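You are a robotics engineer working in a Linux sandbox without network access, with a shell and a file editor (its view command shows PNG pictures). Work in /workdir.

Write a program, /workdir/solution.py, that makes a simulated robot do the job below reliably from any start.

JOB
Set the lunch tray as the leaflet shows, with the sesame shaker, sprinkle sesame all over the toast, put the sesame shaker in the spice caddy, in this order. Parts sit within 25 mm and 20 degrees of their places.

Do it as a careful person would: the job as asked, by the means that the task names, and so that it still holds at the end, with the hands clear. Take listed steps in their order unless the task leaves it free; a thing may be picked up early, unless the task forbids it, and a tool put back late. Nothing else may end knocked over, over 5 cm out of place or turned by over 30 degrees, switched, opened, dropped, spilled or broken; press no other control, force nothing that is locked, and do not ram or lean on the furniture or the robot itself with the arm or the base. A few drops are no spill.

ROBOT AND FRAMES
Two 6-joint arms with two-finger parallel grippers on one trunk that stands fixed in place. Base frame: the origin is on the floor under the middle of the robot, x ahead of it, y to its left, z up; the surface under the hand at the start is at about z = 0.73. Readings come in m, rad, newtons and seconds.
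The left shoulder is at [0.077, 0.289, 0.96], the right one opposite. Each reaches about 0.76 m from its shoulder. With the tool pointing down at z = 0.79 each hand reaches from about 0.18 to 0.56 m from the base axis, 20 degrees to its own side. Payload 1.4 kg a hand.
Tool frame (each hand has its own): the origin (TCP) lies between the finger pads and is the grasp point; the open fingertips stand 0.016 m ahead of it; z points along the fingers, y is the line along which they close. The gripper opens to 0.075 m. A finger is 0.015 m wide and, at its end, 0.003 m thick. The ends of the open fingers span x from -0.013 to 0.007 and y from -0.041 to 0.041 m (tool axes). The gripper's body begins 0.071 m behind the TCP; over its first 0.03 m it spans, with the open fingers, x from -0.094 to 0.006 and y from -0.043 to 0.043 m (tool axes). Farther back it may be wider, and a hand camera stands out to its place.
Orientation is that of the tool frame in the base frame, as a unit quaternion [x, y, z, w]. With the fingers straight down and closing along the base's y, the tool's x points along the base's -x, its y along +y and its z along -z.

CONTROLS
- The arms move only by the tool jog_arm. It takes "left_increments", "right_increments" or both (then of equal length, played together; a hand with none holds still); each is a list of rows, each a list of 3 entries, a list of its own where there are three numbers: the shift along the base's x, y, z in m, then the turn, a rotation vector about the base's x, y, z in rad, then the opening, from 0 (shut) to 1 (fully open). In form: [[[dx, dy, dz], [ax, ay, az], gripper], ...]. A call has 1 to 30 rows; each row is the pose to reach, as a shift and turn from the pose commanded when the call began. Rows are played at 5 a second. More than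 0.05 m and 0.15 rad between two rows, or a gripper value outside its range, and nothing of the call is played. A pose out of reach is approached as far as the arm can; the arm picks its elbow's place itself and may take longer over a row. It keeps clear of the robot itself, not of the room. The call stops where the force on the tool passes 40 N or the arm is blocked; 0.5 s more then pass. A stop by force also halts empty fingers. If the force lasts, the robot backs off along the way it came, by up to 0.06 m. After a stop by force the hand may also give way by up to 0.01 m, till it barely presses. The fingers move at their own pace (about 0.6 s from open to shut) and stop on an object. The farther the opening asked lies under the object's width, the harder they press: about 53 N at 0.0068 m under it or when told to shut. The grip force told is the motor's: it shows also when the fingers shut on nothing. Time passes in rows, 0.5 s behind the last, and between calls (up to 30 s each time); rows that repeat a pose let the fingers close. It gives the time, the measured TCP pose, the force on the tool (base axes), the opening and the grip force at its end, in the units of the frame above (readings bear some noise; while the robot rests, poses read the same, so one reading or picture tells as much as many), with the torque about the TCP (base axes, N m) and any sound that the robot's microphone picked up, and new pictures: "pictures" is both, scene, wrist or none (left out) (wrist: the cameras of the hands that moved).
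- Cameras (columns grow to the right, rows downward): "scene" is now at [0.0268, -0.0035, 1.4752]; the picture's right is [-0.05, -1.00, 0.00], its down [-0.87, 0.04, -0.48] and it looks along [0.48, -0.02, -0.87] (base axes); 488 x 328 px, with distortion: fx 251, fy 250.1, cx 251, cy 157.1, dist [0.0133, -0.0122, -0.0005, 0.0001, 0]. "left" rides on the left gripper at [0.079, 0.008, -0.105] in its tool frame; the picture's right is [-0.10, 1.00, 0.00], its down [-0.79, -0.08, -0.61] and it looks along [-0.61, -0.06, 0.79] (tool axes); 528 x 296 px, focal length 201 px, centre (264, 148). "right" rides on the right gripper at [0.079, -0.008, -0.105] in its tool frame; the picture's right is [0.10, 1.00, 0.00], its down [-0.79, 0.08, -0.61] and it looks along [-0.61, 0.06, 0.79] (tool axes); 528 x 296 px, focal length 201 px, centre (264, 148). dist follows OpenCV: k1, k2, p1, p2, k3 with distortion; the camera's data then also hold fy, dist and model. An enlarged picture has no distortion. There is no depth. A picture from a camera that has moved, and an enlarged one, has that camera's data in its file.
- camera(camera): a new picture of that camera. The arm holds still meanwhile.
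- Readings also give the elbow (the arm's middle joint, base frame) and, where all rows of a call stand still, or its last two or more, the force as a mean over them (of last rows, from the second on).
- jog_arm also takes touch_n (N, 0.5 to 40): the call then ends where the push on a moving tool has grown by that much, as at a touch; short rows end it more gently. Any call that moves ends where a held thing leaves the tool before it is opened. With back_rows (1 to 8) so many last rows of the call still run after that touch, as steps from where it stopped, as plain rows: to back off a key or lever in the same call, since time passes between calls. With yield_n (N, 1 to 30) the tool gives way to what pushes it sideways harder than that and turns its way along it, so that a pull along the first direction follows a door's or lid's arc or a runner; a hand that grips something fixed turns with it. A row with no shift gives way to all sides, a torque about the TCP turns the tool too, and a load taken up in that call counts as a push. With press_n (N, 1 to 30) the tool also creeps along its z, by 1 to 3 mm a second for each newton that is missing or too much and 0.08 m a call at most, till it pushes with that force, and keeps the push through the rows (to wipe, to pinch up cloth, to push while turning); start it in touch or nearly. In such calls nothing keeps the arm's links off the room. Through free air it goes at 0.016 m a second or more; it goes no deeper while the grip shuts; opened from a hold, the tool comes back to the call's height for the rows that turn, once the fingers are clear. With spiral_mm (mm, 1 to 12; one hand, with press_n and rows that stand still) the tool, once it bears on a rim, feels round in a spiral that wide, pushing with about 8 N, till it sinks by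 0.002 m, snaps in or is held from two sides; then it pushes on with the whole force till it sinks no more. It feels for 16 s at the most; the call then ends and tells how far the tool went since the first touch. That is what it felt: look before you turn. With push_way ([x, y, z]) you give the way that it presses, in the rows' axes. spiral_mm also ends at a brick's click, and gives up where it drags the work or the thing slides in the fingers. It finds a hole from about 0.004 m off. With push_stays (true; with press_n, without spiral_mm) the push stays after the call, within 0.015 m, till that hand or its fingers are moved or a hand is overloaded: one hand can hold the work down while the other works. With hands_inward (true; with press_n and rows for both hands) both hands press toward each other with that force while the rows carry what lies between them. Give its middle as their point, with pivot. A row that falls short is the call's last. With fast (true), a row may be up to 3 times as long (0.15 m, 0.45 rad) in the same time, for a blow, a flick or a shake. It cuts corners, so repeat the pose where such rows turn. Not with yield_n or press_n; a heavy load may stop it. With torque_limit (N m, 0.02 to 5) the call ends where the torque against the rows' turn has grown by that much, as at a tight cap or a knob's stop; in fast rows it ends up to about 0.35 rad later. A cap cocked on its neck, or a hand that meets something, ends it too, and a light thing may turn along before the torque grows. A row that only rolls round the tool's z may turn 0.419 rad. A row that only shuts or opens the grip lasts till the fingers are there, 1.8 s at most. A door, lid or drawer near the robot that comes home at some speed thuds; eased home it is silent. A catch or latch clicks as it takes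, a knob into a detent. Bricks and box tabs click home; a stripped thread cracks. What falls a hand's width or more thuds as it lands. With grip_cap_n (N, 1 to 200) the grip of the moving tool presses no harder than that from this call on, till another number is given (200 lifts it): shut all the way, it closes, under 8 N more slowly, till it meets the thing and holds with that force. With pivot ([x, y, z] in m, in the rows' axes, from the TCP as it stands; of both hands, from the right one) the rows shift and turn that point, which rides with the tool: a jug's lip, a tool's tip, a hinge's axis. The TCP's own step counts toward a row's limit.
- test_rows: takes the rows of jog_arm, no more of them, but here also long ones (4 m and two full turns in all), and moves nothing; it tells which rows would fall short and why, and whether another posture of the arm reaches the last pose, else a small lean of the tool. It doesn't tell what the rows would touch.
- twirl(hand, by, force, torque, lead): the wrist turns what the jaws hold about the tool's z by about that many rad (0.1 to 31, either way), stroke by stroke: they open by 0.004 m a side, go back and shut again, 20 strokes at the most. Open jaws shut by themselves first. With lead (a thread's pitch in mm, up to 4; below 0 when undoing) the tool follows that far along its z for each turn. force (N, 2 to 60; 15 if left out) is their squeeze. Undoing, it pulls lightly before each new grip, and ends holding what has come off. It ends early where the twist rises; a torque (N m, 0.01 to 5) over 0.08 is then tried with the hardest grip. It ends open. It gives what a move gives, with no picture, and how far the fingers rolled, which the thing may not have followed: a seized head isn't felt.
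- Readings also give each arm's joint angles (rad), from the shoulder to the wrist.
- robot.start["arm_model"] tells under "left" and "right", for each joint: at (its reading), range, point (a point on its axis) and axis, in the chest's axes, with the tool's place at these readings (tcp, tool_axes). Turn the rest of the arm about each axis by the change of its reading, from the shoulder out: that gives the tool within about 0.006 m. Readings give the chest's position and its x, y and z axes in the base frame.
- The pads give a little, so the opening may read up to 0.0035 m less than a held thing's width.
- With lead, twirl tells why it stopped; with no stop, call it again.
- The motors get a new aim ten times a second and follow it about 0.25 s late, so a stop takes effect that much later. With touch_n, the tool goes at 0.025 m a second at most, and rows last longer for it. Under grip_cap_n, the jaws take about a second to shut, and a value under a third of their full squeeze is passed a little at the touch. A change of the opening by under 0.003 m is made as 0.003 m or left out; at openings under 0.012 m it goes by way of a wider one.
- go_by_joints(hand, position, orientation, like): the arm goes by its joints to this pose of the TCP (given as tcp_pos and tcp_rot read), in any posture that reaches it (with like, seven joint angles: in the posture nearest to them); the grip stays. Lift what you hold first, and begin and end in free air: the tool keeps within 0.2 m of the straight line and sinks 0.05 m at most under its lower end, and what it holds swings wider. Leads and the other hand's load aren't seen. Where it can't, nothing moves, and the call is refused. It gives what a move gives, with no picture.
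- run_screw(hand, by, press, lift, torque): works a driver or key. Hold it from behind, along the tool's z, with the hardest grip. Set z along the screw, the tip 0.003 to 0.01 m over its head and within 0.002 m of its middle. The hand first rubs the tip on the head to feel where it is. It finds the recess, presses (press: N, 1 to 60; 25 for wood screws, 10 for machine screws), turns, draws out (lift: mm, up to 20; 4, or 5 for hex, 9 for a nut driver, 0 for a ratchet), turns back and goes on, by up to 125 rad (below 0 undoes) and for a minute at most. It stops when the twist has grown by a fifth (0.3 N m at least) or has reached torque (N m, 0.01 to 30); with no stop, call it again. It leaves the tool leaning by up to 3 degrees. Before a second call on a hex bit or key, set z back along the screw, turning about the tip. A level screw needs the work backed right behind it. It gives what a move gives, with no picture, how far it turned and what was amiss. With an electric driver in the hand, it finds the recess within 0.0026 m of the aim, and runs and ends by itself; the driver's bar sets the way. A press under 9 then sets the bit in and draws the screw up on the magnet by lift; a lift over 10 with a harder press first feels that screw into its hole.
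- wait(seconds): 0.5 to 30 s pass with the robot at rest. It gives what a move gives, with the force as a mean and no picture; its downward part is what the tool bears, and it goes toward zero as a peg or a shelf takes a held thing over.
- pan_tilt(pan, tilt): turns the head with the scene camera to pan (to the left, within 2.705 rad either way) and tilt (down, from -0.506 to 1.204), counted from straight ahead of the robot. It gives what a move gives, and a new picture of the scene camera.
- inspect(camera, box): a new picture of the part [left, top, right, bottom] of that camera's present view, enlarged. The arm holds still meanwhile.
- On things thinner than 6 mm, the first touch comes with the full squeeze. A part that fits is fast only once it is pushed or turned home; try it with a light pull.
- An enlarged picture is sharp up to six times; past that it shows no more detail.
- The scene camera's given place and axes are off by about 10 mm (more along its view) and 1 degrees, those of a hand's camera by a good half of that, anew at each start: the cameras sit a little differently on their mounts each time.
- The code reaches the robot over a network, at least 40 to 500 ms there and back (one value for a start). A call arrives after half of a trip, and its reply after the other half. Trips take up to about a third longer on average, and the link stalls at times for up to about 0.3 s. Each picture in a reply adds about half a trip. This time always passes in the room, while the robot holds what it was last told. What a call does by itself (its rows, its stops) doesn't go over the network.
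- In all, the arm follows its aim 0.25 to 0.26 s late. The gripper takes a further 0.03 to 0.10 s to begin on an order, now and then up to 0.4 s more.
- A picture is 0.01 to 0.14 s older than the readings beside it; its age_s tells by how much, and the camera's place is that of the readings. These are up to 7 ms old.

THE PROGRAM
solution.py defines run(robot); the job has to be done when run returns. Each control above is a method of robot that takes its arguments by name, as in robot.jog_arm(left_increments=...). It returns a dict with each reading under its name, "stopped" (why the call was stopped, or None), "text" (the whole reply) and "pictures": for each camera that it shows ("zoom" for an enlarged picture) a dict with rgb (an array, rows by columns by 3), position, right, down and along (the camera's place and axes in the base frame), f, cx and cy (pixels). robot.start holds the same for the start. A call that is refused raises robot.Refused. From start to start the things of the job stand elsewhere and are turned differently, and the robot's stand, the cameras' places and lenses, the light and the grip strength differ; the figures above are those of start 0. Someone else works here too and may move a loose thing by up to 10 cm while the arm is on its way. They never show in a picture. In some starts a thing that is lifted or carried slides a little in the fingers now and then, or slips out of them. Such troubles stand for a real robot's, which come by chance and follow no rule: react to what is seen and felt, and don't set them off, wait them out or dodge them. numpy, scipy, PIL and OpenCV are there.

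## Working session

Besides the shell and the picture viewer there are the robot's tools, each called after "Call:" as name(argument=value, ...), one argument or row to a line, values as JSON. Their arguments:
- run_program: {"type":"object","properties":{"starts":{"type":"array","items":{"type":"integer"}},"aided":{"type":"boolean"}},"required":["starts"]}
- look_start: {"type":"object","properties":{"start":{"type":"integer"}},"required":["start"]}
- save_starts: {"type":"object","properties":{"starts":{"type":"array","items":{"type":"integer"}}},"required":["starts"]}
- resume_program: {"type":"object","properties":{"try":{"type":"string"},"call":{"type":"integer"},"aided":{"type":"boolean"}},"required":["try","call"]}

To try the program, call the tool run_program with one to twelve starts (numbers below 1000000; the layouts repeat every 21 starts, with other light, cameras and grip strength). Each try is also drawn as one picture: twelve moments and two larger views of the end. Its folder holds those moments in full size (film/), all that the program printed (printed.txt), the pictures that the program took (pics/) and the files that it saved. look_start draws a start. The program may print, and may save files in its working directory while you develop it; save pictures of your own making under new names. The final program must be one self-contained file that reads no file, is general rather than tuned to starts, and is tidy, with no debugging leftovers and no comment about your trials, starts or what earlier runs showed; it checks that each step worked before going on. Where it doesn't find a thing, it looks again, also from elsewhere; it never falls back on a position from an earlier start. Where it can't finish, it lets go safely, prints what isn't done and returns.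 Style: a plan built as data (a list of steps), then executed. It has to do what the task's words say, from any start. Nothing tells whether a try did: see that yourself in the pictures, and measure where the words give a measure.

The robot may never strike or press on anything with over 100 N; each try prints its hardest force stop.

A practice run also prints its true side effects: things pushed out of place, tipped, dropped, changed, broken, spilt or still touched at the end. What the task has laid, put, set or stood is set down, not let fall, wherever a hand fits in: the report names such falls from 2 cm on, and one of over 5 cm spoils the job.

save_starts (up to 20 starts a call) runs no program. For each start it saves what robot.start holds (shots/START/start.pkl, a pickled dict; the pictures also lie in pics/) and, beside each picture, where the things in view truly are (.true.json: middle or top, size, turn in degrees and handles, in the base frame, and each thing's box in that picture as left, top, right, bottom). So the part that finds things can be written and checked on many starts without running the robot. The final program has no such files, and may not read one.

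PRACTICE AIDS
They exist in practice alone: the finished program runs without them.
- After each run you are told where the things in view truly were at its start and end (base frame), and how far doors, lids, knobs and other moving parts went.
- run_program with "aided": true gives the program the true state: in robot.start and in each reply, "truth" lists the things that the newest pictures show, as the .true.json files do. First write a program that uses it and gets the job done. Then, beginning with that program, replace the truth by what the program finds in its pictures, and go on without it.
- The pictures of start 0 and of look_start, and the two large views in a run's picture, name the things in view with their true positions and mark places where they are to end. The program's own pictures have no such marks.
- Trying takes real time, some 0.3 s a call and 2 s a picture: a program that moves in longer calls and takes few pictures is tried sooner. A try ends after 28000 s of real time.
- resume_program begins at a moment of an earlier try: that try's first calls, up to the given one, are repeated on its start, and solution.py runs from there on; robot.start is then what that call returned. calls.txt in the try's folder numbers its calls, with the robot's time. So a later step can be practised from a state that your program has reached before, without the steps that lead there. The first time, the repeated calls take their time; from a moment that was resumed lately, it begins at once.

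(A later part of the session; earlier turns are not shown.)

View /tmp/m0.png

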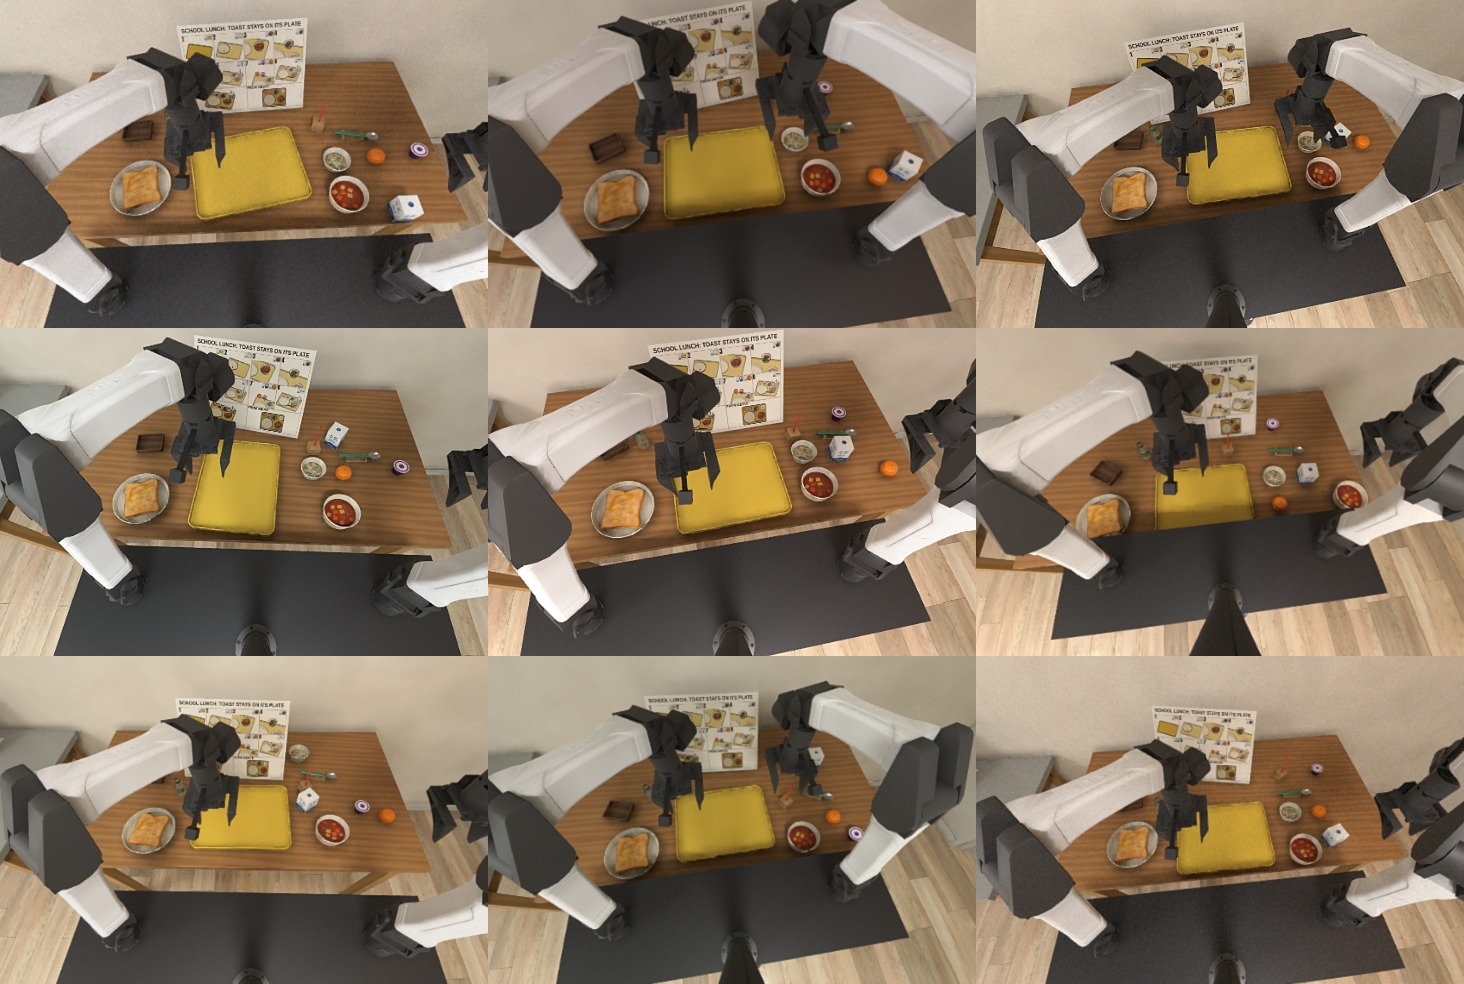

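View /tmp/m1.png

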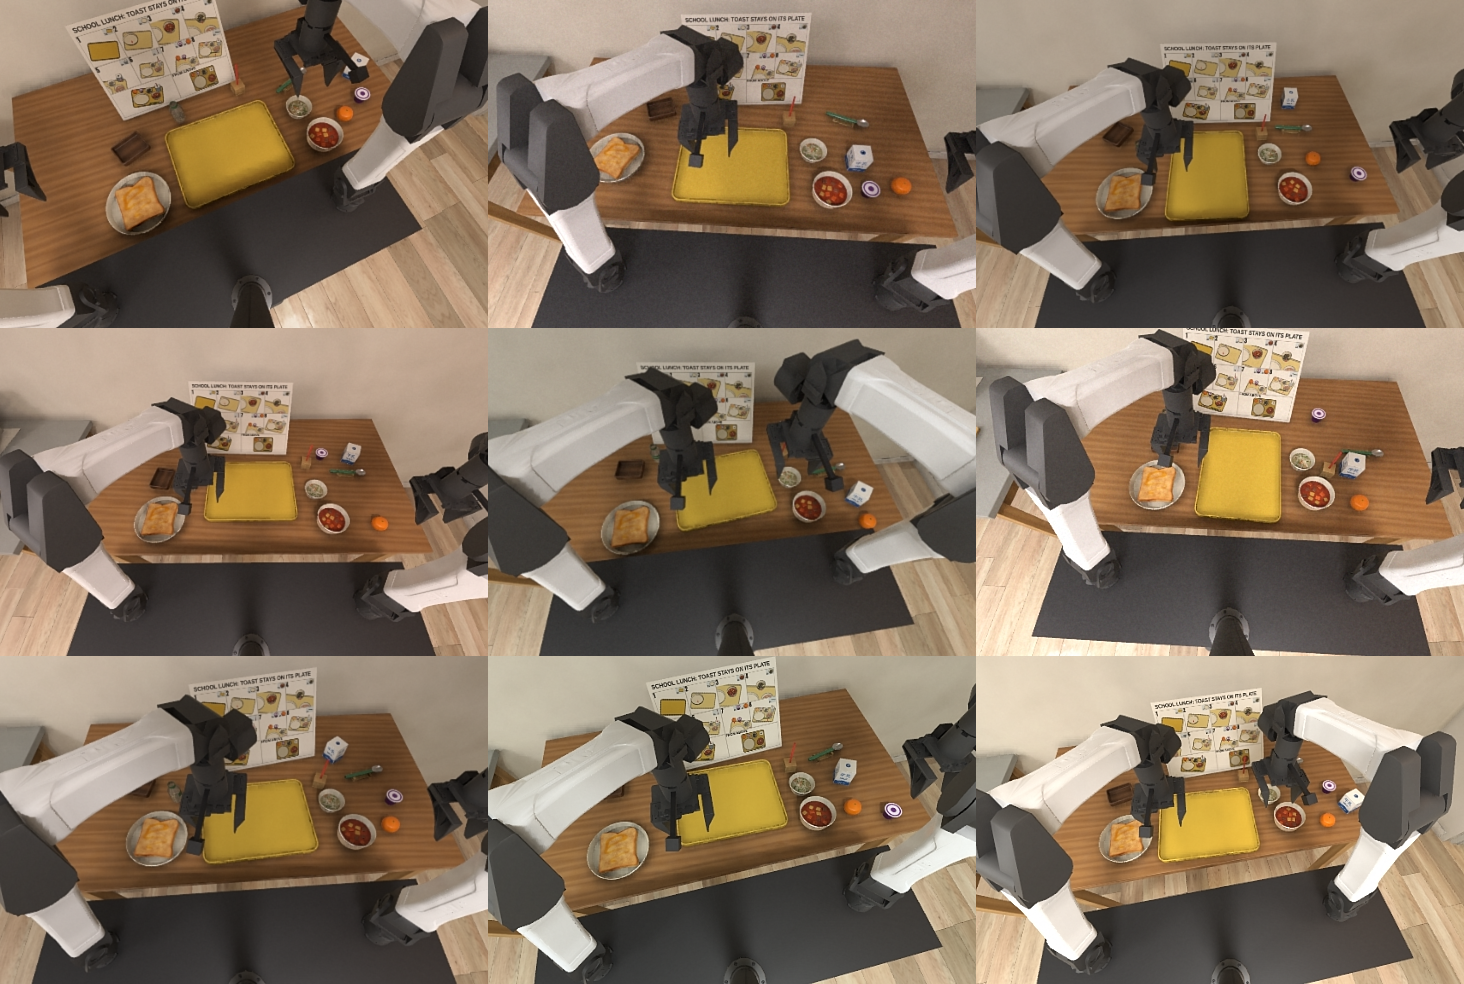

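```bash
cd /workdir; python3 -c "
import json,pickle
names=None
T={}
for i in range(20):
    d={}
    for c in ['scene','left','right']:
        for t in json.load(open(f'shots/{i}/pics/000_{c}.true.json'))['things']: d[t['name']]=t
    T[i]=d
names=sorted({n for d in T.values() for n in d})
for n in names:
    print(n)
    for i in range(20):
        t=T[i].get(n)
        if t: print('  ',i,t.get('centre',t.get('top')),t.get('size'),t.get('yaw'),t.get('foot_top_z'),t.get('tilt'))
for i in range(20):
    d=pickle.load(open(f'shots/{i}/start.pkl','rb'))
    print(i,d['left_tcp_pos'],d['right_tcp_pos'],d['head pan, tilt'],d['pictures']['scene']['position'],d['pictures']['scene']['f'],d['pictures']['left']['f'],d['pictures']['right']['f'],d['chest position'])
"
```

```text
caddy
   0 [0.589, 0.389, 0.735] [0.09, 0.07] -86.0 None None
   1 [0.478, 0.384, 0.735] [0.09, 0.07] -67.0 None None
   2 [0.538, 0.283, 0.735] [0.09, 0.07] -99.0 None None
   3 [0.586, 0.422, 0.735] [0.09, 0.07] -84.0 None None
   4 [0.605, 0.329, 0.735] [0.09, 0.07] -66.0 None None
   5 [0.448, 0.423, 0.735] [0.09, 0.07] -123.0 None None
   6 [0.668, 0.432, 0.735] [0.09, 0.07] -93.0 None None
   7 [0.474, 0.404, 0.735] [0.09, 0.07] -106.0 None None
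   9 [0.487, 0.194, 0.735] [0.09, 0.07] -71.0 None None
   10 [0.635, 0.34, 0.735] [0.09, 0.07] 111.0 None None
   11 [0.604, 0.408, 0.735] [0.09, 0.07] 151.0 None None
   12 [0.533, 0.376, 0.735] [0.09, 0.07] -9.0 None None
   13 [0.528, 0.344, 0.735] [0.09, 0.07] -94.0 None None
   15 [0.578, 0.346, 0.735] [0.09, 0.07] -104.0 None None
   16 [0.611, 0.338, 0.735] [0.09, 0.07] -94.0 None None
   17 [0.625, 0.33, 0.735] [0.09, 0.07] 105.0 None None
   18 [0.472, 0.452, 0.735] [0.09, 0.07] 169.0 None None
   19 [0.587, 0.368, 0.735] [0.09, 0.07] -98.0 None None
drinking straw
   0 [0.583, -0.26, 0.797] [0.006, 0.006, 0.125] -108.0 [0.735, 0.86] 0
   1 [0.603, -0.226, 0.797] [0.006, 0.006, 0.125] -68.0 [0.735, 0.86] 0
   2 [0.579, -0.337, 0.797] [0.006, 0.006, 0.125] -78.0 [0.735, 0.86] 0
   3 [0.575, -0.201, 0.797] [0.006, 0.006, 0.125] -86.0 [0.735, 0.86] 0
   4 [0.546, -0.314, 0.797] [0.006, 0.006, 0.125] -84.0 [0.735, 0.86] 0
   5 [0.5, -0.074, 0.797] [0.006, 0.006, 0.125] -80.0 [0.735, 0.86] 0
   6 [0.606, -0.209, 0.797] [0.006, 0.006, 0.125] -72.0 [0.735, 0.86] 0
   7 [0.419, -0.258, 0.797] [0.006, 0.006, 0.125] -61.0 [0.735, 0.86] 0
   8 [0.653, -0.323, 0.797] [0.006, 0.006, 0.125] -56.0 [0.735, 0.86] 0
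   9 [0.569, -0.215, 0.797] [0.006, 0.006, 0.125] -86.0 [0.735, 0.86] 0
   10 [0.607, -0.132, 0.797] [0.006, 0.006, 0.125] -89.0 [0.735, 0.86] 0
   11 [0.567, -0.172, 0.797] [0.006, 0.006, 0.125] -89.0 [0.735, 0.86] 0
   12 [0.61, -0.248, 0.797] [0.006, 0.006, 0.125] -101.0 [0.735, 0.86] 0
   13 [0.534, -0.264, 0.797] [0.006, 0.006, 0.125] -61.0 [0.735, 0.86] 0
   14 [0.44, -0.324, 0.797] [0.006, 0.006, 0.125] -105.0 [0.735, 0.86] 0
   15 [0.554, -0.3, 0.797] [0.006, 0.006, 0.125] -114.0 [0.735, 0.86] 0
   16 [0.552, -0.312, 0.797] [0.006, 0.006, 0.125] -96.0 [0.735, 0.86] 0
   17 [0.626, -0.183, 0.797] [0.006, 0.006, 0.125] -95.0 [0.735, 0.86] 0
   18 [0.569, -0.172, 0.797] [0.006, 0.006, 0.125] -102.0 [0.735, 0.86] 0
   19 [0.435, -0.255, 0.797] [0.006, 0.006, 0.125] -116.0 [0.735, 0.86] 0
goulash bowl
   0 [0.3, -0.295, 0.758] [0.112, 0.112, 0.057] -89.0 [0.73, 0.787] 0
   1 [0.277, -0.272, 0.758] [0.112, 0.112, 0.057] 10.0 [0.73, 0.787] 0
   2 [0.268, -0.386, 0.758] [0.112, 0.112, 0.057] -12.0 [0.73, 0.787] 0
   3 [0.309, -0.256, 0.758] [0.112, 0.112, 0.057] -57.0 [0.73, 0.787] 0
   4 [0.324, -0.332, 0.758] [0.112, 0.112, 0.057] -69.0 [0.73, 0.787] 0
   5 [0.229, -0.494, 0.758] [0.112, 0.112, 0.057] 50.0 [0.73, 0.787] 0
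   6 [0.396, -0.274, 0.758] [0.112, 0.112, 0.057] 89.0 [0.73, 0.787] 0
   7 [0.253, -0.275, 0.758] [0.112, 0.112, 0.057] -15.0 [0.73, 0.787] 0
   8 [0.274, -0.315, 0.758] [0.112, 0.112, 0.057] 119.0 [0.73, 0.787] 0
   9 [0.268, -0.389, 0.758] [0.112, 0.112, 0.057] -90.0 [0.73, 0.787] 0
   10 [0.326, -0.239, 0.758] [0.112, 0.112, 0.057] 7.0 [0.73, 0.787] 0
   11 [0.31, -0.241, 0.758] [0.112, 0.112, 0.057] -109.0 [0.73, 0.787] 0
   12 [0.33, -0.298, 0.758] [0.112, 0.112, 0.057] -20.0 [0.73, 0.787] 0
   13 [0.281, -0.298, 0.758] [0.112, 0.112, 0.057] -85.0 [0.73, 0.787] 0
   14 [0.336, -0.262, 0.758] [0.112, 0.112, 0.057] 83.0 [0.73, 0.787] 0
   15 [0.335, -0.362, 0.758] [0.112, 0.112, 0.057] -92.0 [0.73, 0.787] 0
   16 [0.33, -0.325, 0.758] [0.112, 0.112, 0.057] -90.0 [0.73, 0.787] 0
   17 [0.386, -0.301, 0.758] [0.112, 0.112, 0.057] -177.0 [0.73, 0.787] 0
   18 [0.361, -0.423, 0.758] [0.112, 0.112, 0.057] -49.0 [0.73, 0.787] 0
   19 [0.28, -0.275, 0.758] [0.112, 0.112, 0.057] -90.0 [0.73, 0.787] 0
grape jelly cup
   0 [0.451, -0.569, 0.747] [0.052, 0.052, 0.034] -43.0 [0.73, 0.763] 0
   1 [0.625, -0.389, 0.747] [0.052, 0.052, 0.034] 27.0 [0.73, 0.763] 0
   2 [0.59, -0.416, 0.747] [0.052, 0.052, 0.034] 43.0 [0.73, 0.763] 0
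   3 [0.491, -0.495, 0.747] [0.052, 0.052, 0.034] -176.0 [0.73, 0.763] 0
   4 [0.609, -0.509, 0.747] [0.052, 0.052, 0.034] -65.0 [0.73, 0.763] 0
   5 [0.607, -0.288, 0.747] [0.052, 0.052, 0.034] -149.0 [0.73, 0.763] 0
   6 [0.506, -0.41, 0.747] [0.052, 0.052, 0.034] -27.0 [0.73, 0.763] 0
   7 [0.241, -0.476, 0.747] [0.052, 0.052, 0.034] 150.0 [0.73, 0.763] 0
   8 [0.661, -0.493, 0.747] [0.052, 0.052, 0.034] 67.0 [0.73, 0.763] 0
   9 [0.357, -0.597, 0.747] [0.052, 0.052, 0.034] -10.0 [0.73, 0.763] 0
   10 [0.34, -0.362, 0.747] [0.052, 0.052, 0.034] -172.0 [0.73, 0.763] 0
   11 [0.357, -0.489, 0.747] [0.052, 0.052, 0.034] -91.0 [0.73, 0.763] 0
   12 [0.656, -0.324, 0.747] [0.052, 0.052, 0.034] 87.0 [0.73, 0.763] 0
   13 [0.675, -0.297, 0.747] [0.052, 0.052, 0.034] 125.0 [0.73, 0.763] 0
   14 [0.684, -0.318, 0.747] [0.052, 0.052, 0.034] -81.0 [0.73, 0.763] 0
   15 [0.465, -0.538, 0.747] [0.052, 0.052, 0.034] 110.0 [0.73, 0.763] 0
   16 [0.288, -0.57, 0.747] [0.052, 0.052, 0.034] -128.0 [0.73, 0.763] 0
   17 [0.5, -0.512, 0.747] [0.052, 0.052, 0.034] -5.0 [0.73, 0.763] 0
   18 [0.21, -0.307, 0.747] [0.052, 0.052, 0.034] 51.0 [0.73, 0.763] 0
   19 [0.418, -0.333, 0.747] [0.052, 0.052, 0.034] 154.0 [0.73, 0.763] 0
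honey toast
   0 [0.367, 0.338, 0.743] None None None None
   1 [0.296, 0.332, 0.743] None None None None
   2 [0.321, 0.273, 0.743] None None None None
   3 [0.352, 0.396, 0.743] None None None None
   4 [0.356, 0.279, 0.743] None None None None
   5 [0.257, 0.405, 0.743] None None None None
   6 [0.403, 0.379, 0.743] None None None None
   7 [0.294, 0.335, 0.743] None None None None
   8 [0.374, 0.319, 0.743] None None None None
   9 [0.302, 0.211, 0.743] None None None None
   10 [0.42, 0.445, 0.743] None None None None
   11 [0.345, 0.336, 0.743] None None None None
   12 [0.348, 0.342, 0.743] None None None None
   13 [0.292, 0.313, 0.743] None None None None
   14 [0.36, 0.261, 0.743] None None None None
   15 [0.368, 0.255, 0.743] None None None None
   16 [0.365, 0.303, 0.743] None None None None
   17 [0.421, 0.295, 0.743] None None None None
   18 [0.3, 0.441, 0.743] None None None None
   19 [0.3, 0.335, 0.743] None None None None
lunch tray
   0 [0.417, -0.001, 0.738] [0.36, 0.28, 0.016] -80.0 [0.73, 0.746] 0
   1 [0.356, 0.016, 0.738] [0.36, 0.28, 0.016] 91.0 [0.73, 0.746] 0
   2 [0.376, -0.103, 0.738] [0.36, 0.28, 0.016] -92.0 [0.73, 0.746] 0
   3 [0.423, 0.075, 0.738] [0.36, 0.28, 0.016] -5.0 [0.73, 0.746] 0
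   4 [0.389, -0.055, 0.738] [0.36, 0.28, 0.016] -88.0 [0.73, 0.746] 0
   5 [0.289, 0.044, 0.738] [0.36, 0.28, 0.016] -89.0 [0.73, 0.746] 0
   6 [0.475, 0.045, 0.738] [0.36, 0.28, 0.016] -90.0 [0.73, 0.746] 0
   7 [0.376, 0.003, 0.738] [0.36, 0.28, 0.016] -88.0 [0.73, 0.746] 0
   8 [0.376, -0.029, 0.738] [0.36, 0.28, 0.016] -90.0 [0.73, 0.746] 0
   9 [0.355, -0.095, 0.738] [0.36, 0.28, 0.016] -91.0 [0.73, 0.746] 0
   10 [0.421, 0.058, 0.738] [0.36, 0.28, 0.016] -90.0 [0.73, 0.746] 0
   11 [0.414, 0.049, 0.738] [0.36, 0.28, 0.016] 178.0 [0.73, 0.746] 0
   12 [0.479, -0.001, 0.738] [0.36, 0.28, 0.016] -90.0 [0.73, 0.746] 0
   13 [0.414, -0.006, 0.738] [0.36, 0.28, 0.016] -83.0 [0.73, 0.746] 0
   14 [0.428, -0.021, 0.738] [0.36, 0.28, 0.016] -3.0 [0.73, 0.746] 0
   15 [0.422, -0.061, 0.738] [0.36, 0.28, 0.016] -87.0 [0.73, 0.746] 0
   16 [0.467, -0.063, 0.738] [0.36, 0.28, 0.016] -91.0 [0.73, 0.746] 0
   17 [0.437, -0.002, 0.738] [0.36, 0.28, 0.016] -93.0 [0.73, 0.746] 0
   18 [0.44, 0.08, 0.738] [0.36, 0.28, 0.016] -91.0 [0.73, 0.746] 0
   19 [0.343, -0.016, 0.738] [0.36, 0.28, 0.016] -93.0 [0.73, 0.746] 0
mandarin
   0 [0.439, -0.428, 0.75] [0.054, 0.054, 0.04] 102.0 [0.73, 0.77] 0
   1 [0.266, -0.457, 0.75] [0.054, 0.054, 0.04] 178.0 [0.73, 0.77] 0
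   2 [0.375, -0.59, 0.75] [0.054, 0.054, 0.04] -21.0 [0.73, 0.77] 0
   3 [0.467, -0.295, 0.75] [0.054, 0.054, 0.04] 15.0 [0.73, 0.77] 0
   4 [0.352, -0.597, 0.75] [0.054, 0.054, 0.04] 27.0 [0.73, 0.77] 0
   5 [0.237, -0.237, 0.75] [0.054, 0.054, 0.04] 108.0 [0.73, 0.77] 0
   6 [0.473, -0.498, 0.75] [0.054, 0.054, 0.04] 37.0 [0.73, 0.77] 0
   7 [0.327, -0.424, 0.75] [0.054, 0.054, 0.04] 113.0 [0.73, 0.77] 0
   8 [0.439, -0.431, 0.75] [0.054, 0.054, 0.04] -156.0 [0.73, 0.77] 0
   9 [0.317, -0.506, 0.75] [0.054, 0.054, 0.04] -51.0 [0.73, 0.77] 0
   10 [0.361, -0.463, 0.75] [0.054, 0.054, 0.04] -116.0 [0.73, 0.77] 0
   11 [0.436, -0.348, 0.75] [0.054, 0.054, 0.04] -52.0 [0.73, 0.77] 0
   12 [0.32, -0.48, 0.75] [0.054, 0.054, 0.04] -118.0 [0.73, 0.77] 0
   13 [0.213, -0.501, 0.75] [0.054, 0.054, 0.04] -58.0 [0.73, 0.77] 0
   14 [0.321, -0.41, 0.75] [0.054, 0.054, 0.04] -110.0 [0.73, 0.77] 0
   15 [0.365, -0.495, 0.75] [0.054, 0.054, 0.04] -142.0 [0.73, 0.77] 0
   16 [0.334, -0.458, 0.75] [0.054, 0.054, 0.04] -141.0 [0.73, 0.77] 0
   17 [0.356, -0.448, 0.75] [0.054, 0.054, 0.04] -136.0 [0.73, 0.77] 0
   18 [0.213, -0.4, 0.75] [0.054, 0.054, 0.04] 76.0 [0.73, 0.77] 0
   19 [0.256, -0.38, 0.75] [0.054, 0.054, 0.04] 6.0 [0.73, 0.77] 0
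school lunch leaflet
   1 [0.71, 0.065, 0.863] [0.42, 0.193, 0.265] -81.0 [0.73, 0.995] 0
   7 [0.724, 0.024, 0.863] [0.42, 0.193, 0.265] -94.0 [0.73, 0.995] 0
   18 [0.716, 0.163, 0.863] [0.42, 0.193, 0.265] -94.0 [0.73, 0.995] 0
school spoon
   0 [0.532, -0.384, 0.746] [0.151, 0.032, 0.008] -102.0 [0.742, 0.75] 0
   1 [0.463, -0.371, 0.746] [0.151, 0.032, 0.008] -95.0 [0.742, 0.75] 0
   2 [0.503, -0.443, 0.746] [0.151, 0.032, 0.008] -100.0 [0.742, 0.75] 0
   3 [0.543, -0.364, 0.746] [0.151, 0.032, 0.008] -89.0 [0.742, 0.75] 0
   4 [0.528, -0.474, 0.746] [0.151, 0.032, 0.008] -100.0 [0.742, 0.75] 0
   5 [0.47, -0.318, 0.746] [0.151, 0.032, 0.008] -97.0 [0.742, 0.75] 0
   6 [0.676, -0.273, 0.746] [0.151, 0.032, 0.008] -100.0 [0.742, 0.75] 0
   7 [0.446, -0.392, 0.746] [0.151, 0.032, 0.008] -122.0 [0.742, 0.75] 0
   8 [0.546, -0.355, 0.746] [0.151, 0.032, 0.008] -95.0 [0.742, 0.75] 0
   9 [0.519, -0.406, 0.746] [0.151, 0.032, 0.008] -70.0 [0.742, 0.75] 0
   10 [0.617, -0.34, 0.746] [0.151, 0.032, 0.008] -110.0 [0.742, 0.75] 0
   11 [0.588, -0.308, 0.746] [0.151, 0.032, 0.008] -97.0 [0.742, 0.75] 0
   12 [0.559, -0.422, 0.746] [0.151, 0.032, 0.008] -94.0 [0.742, 0.75] 0
   13 [0.439, -0.431, 0.746] [0.151, 0.032, 0.008] -83.0 [0.742, 0.75] 0
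   14 [0.52, -0.459, 0.746] [0.151, 0.032, 0.008] -91.0 [0.742, 0.75] 0
   15 [0.582, -0.471, 0.746] [0.151, 0.032, 0.008] -78.0 [0.742, 0.75] 0
   16 [0.578, -0.461, 0.746] [0.151, 0.032, 0.008] -76.0 [0.742, 0.75] 0
   17 [0.666, -0.389, 0.746] [0.151, 0.032, 0.008] -91.0 [0.742, 0.75] 0
   18 [0.537, -0.327, 0.746] [0.151, 0.032, 0.008] -93.0 [0.742, 0.75] 0
   19 [0.51, -0.411, 0.746] [0.151, 0.032, 0.008] -86.0 [0.742, 0.75] 0
sesame shaker
   0 [0.607, 0.265, 0.773] [0.042, 0.042, 0.086] 20.0 [0.73, 0.816] 0
   1 [0.517, 0.245, 0.773] [0.042, 0.042, 0.086] -145.0 [0.73, 0.816] 0
   2 [0.527, 0.173, 0.773] [0.042, 0.042, 0.086] 4.0 [0.73, 0.816] 0
   3 [0.528, 0.283, 0.773] [0.042, 0.042, 0.086] -30.0 [0.73, 0.816] 0
   4 [0.599, 0.219, 0.773] [0.042, 0.042, 0.086] 116.0 [0.73, 0.816] 0
   5 [0.518, 0.268, 0.773] [0.042, 0.042, 0.086] -99.0 [0.73, 0.816] 0
   6 [0.582, 0.293, 0.773] [0.042, 0.042, 0.086] -123.0 [0.73, 0.816] 0
   7 [0.523, 0.277, 0.773] [0.042, 0.042, 0.086] 83.0 [0.73, 0.816] 0
   8 [0.521, 0.218, 0.773] [0.042, 0.042, 0.086] -3.0 [0.73, 0.816] 0
   9 [0.54, 0.014, 0.773] [0.042, 0.042, 0.086] 71.0 [0.73, 0.816] 0
   10 [0.622, 0.209, 0.773] [0.042, 0.042, 0.086] 111.0 [0.73, 0.816] 0
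   11 [0.502, 0.29, 0.773] [0.042, 0.042, 0.086] 179.0 [0.73, 0.816] 0
   12 [0.49, 0.245, 0.773] [0.042, 0.042, 0.086] -156.0 [0.73, 0.816] 0
   13 [0.573, 0.237, 0.773] [0.042, 0.042, 0.086] -110.0 [0.73, 0.816] 0
   14 [0.618, 0.26, 0.773] [0.042, 0.042, 0.086] 6.0 [0.73, 0.816] 0
   15 [0.521, 0.208, 0.773] [0.042, 0.042, 0.086] 37.0 [0.73, 0.816] 0
   16 [0.661, 0.181, 0.773] [0.042, 0.042, 0.086] 127.0 [0.73, 0.816] 0
   17 [0.629, 0.167, 0.773] [0.042, 0.042, 0.086] -13.0 [0.73, 0.816] 0
   18 [0.476, 0.335, 0.773] [0.042, 0.042, 0.086] -176.0 [0.73, 0.816] 0
   19 [0.447, 0.301, 0.773] [0.042, 0.042, 0.086] 177.0 [0.73, 0.816] 0
small milk pack
   0 [0.253, -0.449, 0.766] [0.054, 0.054, 0.072] -90.0 [0.73, 0.802] 0
   1 [0.283, -0.538, 0.766] [0.054, 0.054, 0.072] -42.0 [0.73, 0.802] 0
   2 [0.406, -0.497, 0.766] [0.054, 0.054, 0.072] -64.0 [0.73, 0.802] 0
   3 [0.619, -0.283, 0.766] [0.054, 0.054, 0.072] -35.0 [0.73, 0.802] 0
   4 [0.447, -0.452, 0.766] [0.054, 0.054, 0.072] 172.0 [0.73, 0.802] 0
   5 [0.34, -0.366, 0.766] [0.054, 0.054, 0.072] -95.0 [0.73, 0.802] 0
   6 [0.525, -0.205, 0.766] [0.054, 0.054, 0.072] -145.0 [0.73, 0.802] 0
   7 [0.612, -0.432, 0.766] [0.054, 0.054, 0.072] 90.0 [0.73, 0.802] 0
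   8 [0.317, -0.443, 0.766] [0.054, 0.054, 0.072] 17.0 [0.73, 0.802] 0
   9 [0.463, -0.634, 0.766] [0.054, 0.054, 0.072] -149.0 [0.73, 0.802] 0
   10 [0.442, -0.342, 0.766] [0.054, 0.054, 0.072] 179.0 [0.73, 0.802] 0
   11 [0.736, -0.316, 0.766] [0.054, 0.054, 0.072] 174.0 [0.73, 0.802] 0
   12 [0.644, -0.451, 0.766] [0.054, 0.054, 0.072] 156.0 [0.73, 0.802] 0
   13 [0.311, -0.498, 0.766] [0.054, 0.054, 0.072] 139.0 [0.73, 0.802] 0
   14 [0.45, -0.401, 0.766] [0.054, 0.054, 0.072] -104.0 [0.73, 0.802] 0
   15 [0.681, -0.381, 0.766] [0.054, 0.054, 0.072] 124.0 [0.73, 0.802] 0
   16 [0.464, -0.48, 0.766] [0.054, 0.054, 0.072] -117.0 [0.73, 0.802] 0
   17 [0.41, -0.562, 0.766] [0.054, 0.054, 0.072] 18.0 [0.73, 0.802] 0
   18 [0.663, -0.188, 0.766] [0.054, 0.054, 0.072] -84.0 [0.73, 0.802] 0
   19 [0.366, -0.507, 0.766] [0.054, 0.054, 0.072] -171.0 [0.73, 0.802] 0
spice caddy
   1 [0.478, 0.384, 0.741] [0.1, 0.08, 0.022] -67.0 [0.73, 0.752] 0
   2 [0.538, 0.283, 0.741] [0.1, 0.08, 0.022] -99.0 [0.73, 0.752] 0
   7 [0.474, 0.404, 0.741] [0.1, 0.08, 0.022] -106.0 [0.73, 0.752] 0
   9 [0.487, 0.194, 0.741] [0.1, 0.08, 0.022] -71.0 [0.73, 0.752] 0
   12 [0.533, 0.376, 0.741] [0.1, 0.08, 0.022] -9.0 [0.73, 0.752] 0
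   14 [0.533, 0.26, 0.741] [0.1, 0.08, 0.022] -89.0 [0.73, 0.752] 0
   17 [0.625, 0.33, 0.741] [0.1, 0.08, 0.022] 105.0 [0.73, 0.752] 0
   18 [0.472, 0.452, 0.741] [0.1, 0.08, 0.022] 169.0 [0.73, 0.752] 0
spoon rest
   0 [0.533, -0.377, 0.736] [0.075, 0.032, 0.012] -102.0 [0.73, 0.742] 0
   1 [0.463, -0.364, 0.736] [0.075, 0.032, 0.012] -95.0 [0.73, 0.742] 0
   2 [0.504, -0.435, 0.736] [0.075, 0.032, 0.012] -100.0 [0.73, 0.742] 0
   3 [0.543, -0.356, 0.736] [0.075, 0.032, 0.012] -89.0 [0.73, 0.742] 0
   4 [0.529, -0.466, 0.736] [0.075, 0.032, 0.012] -100.0 [0.73, 0.742] 0
   5 [0.471, -0.311, 0.736] [0.075, 0.032, 0.012] -97.0 [0.73, 0.742] 0
   7 [0.45, -0.385, 0.736] [0.075, 0.032, 0.012] -122.0 [0.73, 0.742] 0
   8 [0.547, -0.347, 0.736] [0.075, 0.032, 0.012] -95.0 [0.73, 0.742] 0
   9 [0.517, -0.398, 0.736] [0.075, 0.032, 0.012] -70.0 [0.73, 0.742] 0
   12 [0.56, -0.414, 0.736] [0.075, 0.032, 0.012] -94.0 [0.73, 0.742] 0
   13 [0.438, -0.423, 0.736] [0.075, 0.032, 0.012] -83.0 [0.73, 0.742] 0
   14 [0.521, -0.451, 0.736] [0.075, 0.032, 0.012] -91.0 [0.73, 0.742] 0
   15 [0.58, -0.463, 0.736] [0.075, 0.032, 0.012] -78.0 [0.73, 0.742] 0
   16 [0.576, -0.454, 0.736] [0.075, 0.032, 0.012] -76.0 [0.73, 0.742] 0
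   17 [0.666, -0.381, 0.736] [0.075, 0.032, 0.012] -91.0 [0.73, 0.742] 0
   18 [0.538, -0.319, 0.736] [0.075, 0.032, 0.012] -93.0 [0.73, 0.742] 0
   19 [0.51, -0.403, 0.736] [0.075, 0.032, 0.012] -86.0 [0.73, 0.742] 0
sprout salad dish
   0 [0.428, -0.292, 0.747] [0.088, 0.088, 0.035] -99.0 [0.73, 0.765] 0
   1 [0.424, -0.232, 0.747] [0.088, 0.088, 0.035] -94.0 [0.73, 0.765] 0
   2 [0.404, -0.391, 0.747] [0.088, 0.088, 0.035] -92.0 [0.73, 0.765] 0
   3 [0.478, -0.189, 0.747] [0.088, 0.088, 0.035] -101.0 [0.73, 0.765] 0
   4 [0.461, -0.328, 0.747] [0.088, 0.088, 0.035] -88.0 [0.73, 0.765] 0
   5 [0.348, -0.239, 0.747] [0.088, 0.088, 0.035] -93.0 [0.73, 0.765] 0
   6 [0.793, -0.199, 0.747] [0.088, 0.088, 0.035] 0.0 [0.73, 0.765] 0
   7 [0.67, -0.306, 0.747] [0.088, 0.088, 0.035] -99.0 [0.73, 0.765] 0
   8 [0.443, -0.308, 0.747] [0.088, 0.088, 0.035] -70.0 [0.73, 0.765] 0
   9 [0.402, -0.372, 0.747] [0.088, 0.088, 0.035] -11.0 [0.73, 0.765] 0
   10 [0.471, -0.203, 0.747] [0.088, 0.088, 0.035] -93.0 [0.73, 0.765] 0
   11 [0.462, -0.186, 0.747] [0.088, 0.088, 0.035] -165.0 [0.73, 0.765] 0
   12 [0.465, -0.265, 0.747] [0.088, 0.088, 0.035] -90.0 [0.73, 0.765] 0
   13 [0.415, -0.265, 0.747] [0.088, 0.088, 0.035] -90.0 [0.73, 0.765] 0
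   14 [0.473, -0.235, 0.747] [0.088, 0.088, 0.035] 84.0 [0.73, 0.765] 0
   15 [0.463, -0.319, 0.747] [0.088, 0.088, 0.035] -89.0 [0.73, 0.765] 0
   16 [0.457, -0.323, 0.747] [0.088, 0.088, 0.035] -87.0 [0.73, 0.765] 0
   17 [0.509, -0.263, 0.747] [0.088, 0.088, 0.035] -94.0 [0.73, 0.765] 0
   18 [0.326, -0.218, 0.747] [0.088, 0.088, 0.035] -127.0 [0.73, 0.765] 0
   19 [0.607, -0.369, 0.747] [0.088, 0.088, 0.035] 162.0 [0.73, 0.765] 0
straw holder
   1 [0.603, -0.226, 0.747] [0.04, 0.04, 0.035] -68.0 [0.73, 0.765] 0
   2 [0.579, -0.337, 0.747] [0.04, 0.04, 0.035] -78.0 [0.73, 0.765] 0
   4 [0.545, -0.314, 0.747] [0.04, 0.04, 0.035] -84.0 [0.73, 0.765] 0
   5 [0.499, -0.074, 0.747] [0.04, 0.04, 0.035] -80.0 [0.73, 0.765] 0
   7 [0.419, -0.258, 0.747] [0.04, 0.04, 0.035] -61.0 [0.73, 0.765] 0
   9 [0.569, -0.215, 0.747] [0.04, 0.04, 0.035] -86.0 [0.73, 0.765] 0
   10 [0.607, -0.132, 0.747] [0.04, 0.04, 0.035] -89.0 [0.73, 0.765] 0
   13 [0.534, -0.264, 0.747] [0.04, 0.04, 0.035] -61.0 [0.73, 0.765] 0
   14 [0.44, -0.324, 0.747] [0.04, 0.04, 0.035] -105.0 [0.73, 0.765] 0
   15 [0.554, -0.3, 0.747] [0.04, 0.04, 0.035] -114.0 [0.73, 0.765] 0
   17 [0.626, -0.183, 0.747] [0.04, 0.04, 0.035] -95.0 [0.73, 0.765] 0
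   18 [0.569, -0.172, 0.747] [0.04, 0.04, 0.035] -102.0 [0.73, 0.765] 0
   19 [0.435, -0.255, 0.747] [0.04, 0.04, 0.035] -116.0 [0.73, 0.765] 0
toast plate
   0 [0.366, 0.338, 0.74] [0.188, 0.188, 0.02] -78.0 [0.73, 0.75] 0
   1 [0.295, 0.332, 0.74] [0.188, 0.188, 0.02] -84.0 [0.73, 0.75] 0
   2 [0.321, 0.273, 0.74] [0.188, 0.188, 0.02] -90.0 [0.73, 0.75] 0
   3 [0.352, 0.397, 0.74] [0.188, 0.188, 0.02] -77.0 [0.73, 0.75] 0
   4 [0.355, 0.279, 0.74] [0.188, 0.188, 0.02] -99.0 [0.73, 0.75] 0
   5 [0.257, 0.406, 0.74] [0.188, 0.188, 0.02] -82.0 [0.73, 0.75] 0
   6 [0.403, 0.38, 0.74] [0.188, 0.188, 0.02] -99.0 [0.73, 0.75] 0
   7 [0.294, 0.336, 0.74] [0.188, 0.188, 0.02] -88.0 [0.73, 0.75] 0
   8 [0.374, 0.319, 0.74] [0.188, 0.188, 0.02] -90.0 [0.73, 0.75] 0
   9 [0.301, 0.212, 0.74] [0.188, 0.188, 0.02] -88.0 [0.73, 0.75] 0
   10 [0.42, 0.446, 0.74] [0.188, 0.188, 0.02] -114.0 [0.73, 0.75] 0
   11 [0.345, 0.337, 0.74] [0.188, 0.188, 0.02] -91.0 [0.73, 0.75] 0
   12 [0.348, 0.342, 0.74] [0.188, 0.188, 0.02] -91.0 [0.73, 0.75] 0
   13 [0.292, 0.313, 0.74] [0.188, 0.188, 0.02] -90.0 [0.73, 0.75] 0
   14 [0.359, 0.262, 0.74] [0.188, 0.188, 0.02] -90.0 [0.73, 0.75] 0
   15 [0.368, 0.256, 0.74] [0.188, 0.188, 0.02] -99.0 [0.73, 0.75] 0
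   16 [0.365, 0.304, 0.74] [0.188, 0.188, 0.02] -93.0 [0.73, 0.75] 0
   17 [0.42, 0.296, 0.74] [0.188, 0.188, 0.02] -90.0 [0.73, 0.75] 0
   18 [0.299, 0.442, 0.74] [0.188, 0.188, 0.02] -91.0 [0.73, 0.75] 0
   19 [0.299, 0.335, 0.74] [0.188, 0.188, 0.02] -81.0 [0.73, 0.75] 0
0 [0.3168, 0.1114, 0.972] [0.232, -0.4892, 0.9712] [-0.047, 1.065] [ 0.0268 -0.0035  1.4752] 251.0 201.1 201.1 [-0.0001, 0.0002, 0.96]
1 [0.3159, 0.1081, 0.9726] [0.2979, -0.1508, 1.0172] [-0.127, 1.089] [ 0.0243 -0.009   1.4734] 251.0 201.1 201.1 [0.0, 0.0001, 0.96]
2 [0.2731, 0.0297, 0.9724] [0.296, -0.2616, 0.9722] [-0.162, 1.075] [ 0.0251 -0.0116  1.4745] 226.9 201.1 201.1 [-0.0001, 0.0, 0.9603]
3 [0.3091, 0.1264, 1.0016] [0.2574, -0.4689, 0.9719] [0.031, 1.07] [0.0264 0.0022 1.4748] 239.7 201.1 201.1 [0.0001, -0.0, 0.96]
4 [0.2725, 0.031, 0.9729] [0.2232, -0.5012, 1.0021] [-0.162, 1.086] [ 0.0242 -0.0115  1.4737] 251.9 201.1 201.1 [-0.0, 0.0, 0.96]
5 [0.2647, 0.0708, 1.0112] [0.2531, -0.4736, 0.9718] [-0.122, 1.133] [ 0.0207 -0.0082  1.4705] 202.4 201.1 201.1 [0.0001, -0.0001, 0.96]
6 [0.3168, 0.107, 0.9724] [0.2595, -0.4589, 1.0115] [0.016, 1.023] [3.0200e-02 1.1000e-03 1.4783e+00] 224.6 201.1 201.1 [-0.0001, 0.0001, 0.96]
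7 [0.3193, 0.106, 0.972] [0.3403, -0.2009, 0.972] [-0.14, 1.094] [ 0.0237 -0.0098  1.473 ] 207.3 201.1 201.1 [0.0001, -0.0, 0.96]
8 [0.2635, 0.0709, 0.9726] [0.2253, -0.4975, 0.9718] [-0.134, 1.042] [ 0.028  -0.01    1.4769] 206.6 201.1 201.1 [0.0, -0.0, 0.9598]
9 [0.309, 0.3642, 0.9673] [0.3043, -0.3073, 1.0126] [-0.415, 1.173] [ 0.0123 -0.0258  1.4678] 246.9 201.1 201.1 [0.0002, 0.0001, 0.96]
10 [0.3203, 0.0983, 0.9722] [0.2517, -0.47, 0.9709] [0.044, 1.049] [0.028  0.0033 1.4763] 255.8 201.1 201.1 [-0.0002, -0.0, 0.9599]
11 [0.3074, 0.1306, 0.9724] [0.2566, -0.468, 0.9989] [-0.073, 1.03] [ 0.0294 -0.0056  1.4778] 223.0 201.1 201.1 [0.0, 0.0, 0.96]
12 [0.3081, 0.1285, 0.9724] [0.2441, -0.4827, 0.9715] [-0.002, 1.019] [ 3.0300e-02 -2.0000e-04  1.4785e+00] 204.3 201.1 201.1 [-0.0001, -0.0001, 0.9602]
13 [0.2656, 0.0623, 0.9958] [0.2765, -0.1878, 1.0295] [-0.12, 1.084] [ 0.0247 -0.0086  1.4737] 213.7 201.1 201.1 [0.0001, -0.0001, 0.96]
14 [0.312, 0.1183, 0.9727] [0.2383, -0.4845, 0.9712] [0.028, 1.126] [0.0217 0.0019 1.4708] 234.9 201.1 201.1 [-0.0, 0.0, 0.96]
15 [0.2706, 0.05, 0.9918] [0.2217, -0.4992, 0.9723] [-0.087, 1.045] [ 0.0281 -0.0065  1.4766] 249.7 201.1 201.1 [-0.0001, 0.0001, 0.9599]
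16 [0.2708, 0.044, 0.9723] [0.2154, -0.5036, 1.0056] [-0.232, 1.086] [ 0.0233 -0.0165  1.4737] 251.9 201.1 201.1 [0.0001, -0.0, 0.9601]
17 [0.3211, 0.098, 0.9726] [0.3374, -0.2065, 0.9721] [-0.178, 1.026] [ 0.0287 -0.0135  1.478 ] 220.1 201.1 201.1 [-0.0, 0.0001, 0.96]
18 [0.3487, 0.189, 0.9721] [0.3069, -0.1365, 0.9971] [0.065, 1.096] [0.0242 0.0045 1.473 ] 237.8 201.1 201.1 [0.0, -0.0001, 0.9601]
19 [0.2646, 0.0656, 1.0146] [0.323, -0.2271, 1.0306] [-0.105, 1.103] [ 0.0234 -0.0073  1.4725] 249.1 201.1 201.1 [0.0001, 0.0001, 0.9598]
```

```bash
cd /workdir; cat > solution.py <<'EOF'
import numpy as np, pickle, cv2
def proj(p, X):
    d=np.array(X)-p['position']; z=d@p['along']
    return p['cx']+p['f']*(d@p['right'])/z, p['cy']+p['f']*(d@p['down'])/z
def run(robot):
    s=robot.start
    print([t['name'] for t in s['truth']] if isinstance(s['truth'],list) else s['truth'].keys())
    gl=np.array([0.2,0.56,1.02])-s['left_tcp_pos']; gr=np.array([0.2,-0.56,1.02])-s['right_tcp_pos']
    n=14
    r=robot.jog_arm(left_increments=[[list(gl*(i+1)/n),[0,0,0],1] for i in range(n)],right_increments=[[list(gr*(i+1)/n),[0,0,0],1] for i in range(n)],pictures='both')
    print(r['text'])
    pickle.dump(r,open('r1.pkl','wb'))
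    p=r['pictures']['scene']
    u,v=proj(p,[0.74,0.05,0.87])
    z=robot.inspect(camera='scene',box=[int(u-80),max(0,int(v-60)),int(u+80),int(v+55)])
    print(z['text'],{k:(v.shape if k=='rgb' else v) for k,v in z['pictures']['zoom'].items()})
    for du in (-40,40):
        for dv in (-30,0,30):
            z=robot.inspect(camera='scene',box=[int(u+du-40),max(0,int(v+dv-27)),int(u+du+40),int(v+dv+27)])
    print({k:(v.shape if k=='rgb' else v) for k,v in z['pictures']['zoom'].items()})
EOF
```

```text
(no output)
```

Call:
run_program(
  starts=[0],
  aided=true,
)

```text
start 0: the program ran to its end; ended at 8 s after 8 calls; force stops 0; side effects: none; picture: runs/003_start0/film.png
truly, at the start (base frame, m): lunch tray middle [0.417, -0.001, 0.738], turned -80.0 degrees; toast plate middle [0.366, 0.338, 0.74], turned -78.0 degrees; goulash bowl middle [0.3, -0.295, 0.758], turned -89.0 degrees; sprout salad dish middle [0.428, -0.292, 0.747], turned -99.0 degrees; small milk pack middle [0.253, -0.449, 0.766], turned -90.0 degrees; mandarin middle [0.439, -0.428, 0.75], turned 102.0 degrees; grape jelly cup middle [0.451, -0.569, 0.747], turned -43.0 degrees; school spoon middle [0.532, -0.384, 0.746], turned -102.0 degrees; drinking straw middle [0.583, -0.26, 0.797], turned -108.0 degrees; sesame shaker middle [0.607, 0.265, 0.773], turned 20.0 degrees; honey toast middle [0.367, 0.338, 0.743]; caddy top [0.589, 0.389, 0.735], turned -86.0 degrees; spoon rest middle [0.533, -0.377, 0.736], turned -102.0 degrees
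truly, at the end (base frame, m): lunch tray middle [0.417, -0.001, 0.738], turned -80.0 degrees; toast plate middle [0.366, 0.338, 0.74], turned -78.0 degrees; goulash bowl middle [0.3, -0.295, 0.758], turned -89.0 degrees; sprout salad dish middle [0.428, -0.292, 0.747], turned -99.0 degrees; small milk pack middle [0.253, -0.449, 0.766], turned -90.0 degrees; mandarin middle [0.439, -0.428, 0.75], turned 102.0 degrees; grape jelly cup middle [0.451, -0.569, 0.747], turned -43.0 degrees; school spoon middle [0.532, -0.384, 0.746], turned -102.0 degrees; drinking straw middle [0.583, -0.26, 0.797], turned -108.0 degrees; sesame shaker middle [0.607, 0.265, 0.773], turned 20.0 degrees; honey toast middle [0.367, 0.338, 0.743]; caddy top [0.589, 0.389, 0.735], turned -86.0 degrees
['lunch tray', 'toast plate', 'goulash bowl', 'sprout salad dish', 'small milk pack', 'mandarin', 'grape jelly cup', 'school spoon', 'drinking straw', 'sesame shaker', 'honey toast', 'caddy', 'spoon rest']
clock: 3.5
left_tcp_pos: [0.1996, 0.5623, 1.0193]
left_tcp_rot: [-0.007, 1.0, 0.01, 0.006]
left_force: [-0.8, -0.9, -1.1]
left_ft_torque: [0.0, -0.04, 0.01]
left_width: 0.0749
left_grip_force: 0.1
left_joint angles: [-0.96, 0.176, 0.0, 1.477, 1.468, 1.573, -0.946]
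left_elbow: [0.098, 0.3541, 1.2201]
right_tcp_pos: [0.201, -0.5603, 1.0198]
right_tcp_rot: [0.009, 1.0, -0.008, -0.002]
right_force: [-1.7, 2.1, -1.8]
right_ft_torque: [-0.02, 0.0, -0.05]
right_width: 0.0749
right_grip_force: 0.1
right_joint angles: [-0.948, 0.183, 0.0, 1.468, 1.48, 1.583, -0.93]
right_elbow: [0.0999, -0.355, 1.2201]
left joints allow a turn about the tool's z of: [1.047, -3.142]
right joints allow a turn about the tool's z of: [3.142, -1.047]
chest position: [-0.0001, 0.0002, 0.96]
chest axes: [[1.0, 0.0, 0.0], [0.0, 1.0, 0.0], [0.0, 0.0, 1.0]]
head pan, tilt: [-0.047, 1.065]
2.85 times; it has an f, cx and cy of its own {'position': array([ 0.0268, -0.0035,  1.4752]), 'right': array([-0.0479, -0.9989,  0.    ]), 'down': array([-0.8736,  0.0419, -0.4849]), 'along': array([ 0.4843, -0.0232, -0.8746]), 'f': 715.5, 'cx': 317.7, 'cy': 438.8, 'age_s': 0.047, 'rgb': (327, 488, 3)}
{'position': array([ 0.0268, -0.0035,  1.4752]), 'right': array([-0.0479, -0.9989,  0.    ]), 'down': array([-0.8736,  0.0419, -0.4849]), 'along': array([ 0.4843, -0.0232, -0.8746]), 'f': 1521.4, 'cx': 159.1, 'cy': 552.9, 'age_s': 0.029, 'rgb': (327, 488, 3)}
```

```bash
cd /workdir; ls -R runs/003_start0; cat runs/003_start0/calls.txt; python3 -c "
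import cv2,glob,numpy as np
f=sorted(glob.glob('runs/003_start0/pics/*zoom*.png'));print(f)
im=[cv2.imread(x) for x in f[1:]]
cv2.imwrite('/tmp/a.png',np.hstack([np.vstack(im[:3]),np.vstack(im[3:])]))
cv2.imwrite('/tmp/b.png',cv2.resize(cv2.imread(f[0]),None,fx=2,fy=2,interpolation=cv2.INTER_CUBIC))
"
```

```text
runs/003_start0:
calls.txt
film
film.png
pics
printed.txt
r1.pkl
solution.py

runs/003_start0/film:
00_0s.png
01_0s.png
02_0s.png
03_4s.png
04_4s.png
05_4s.png
06_4s.png
07_4s.png
08_4s.png
09_8s.png
10_8s.png
11_8s.png

runs/003_start0/pics:
000_left.json
000_left.png
000_right.json
000_right.png
000_scene.json
000_scene.png
001_left.json
001_left.png
001_right.json
001_right.png
001_scene.json
001_scene.png
002_zoom.json
002_zoom.png
003_zoom.json
003_zoom.png
004_zoom.json
004_zoom.png
005_zoom.json
005_zoom.png
006_zoom.json
006_zoom.png
007_zoom.json
007_zoom.png
008_zoom.json
008_zoom.png
1 3.5 s jog_arm
2 4.4 s inspect
3 5.0 s inspect
4 5.6 s inspect
5 6.1 s inspect
6 6.6 s inspect
7 7.2 s inspect
8 7.7 s inspect
['runs/003_start0/pics/002_zoom.png', 'runs/003_start0/pics/003_zoom.png', 'runs/003_start0/pics/004_zoom.png', 'runs/003_start0/pics/005_zoom.png', 'runs/003_start0/pics/006_zoom.png', 'runs/003_start0/pics/007_zoom.png', 'runs/003_start0/pics/008_zoom.png']
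```

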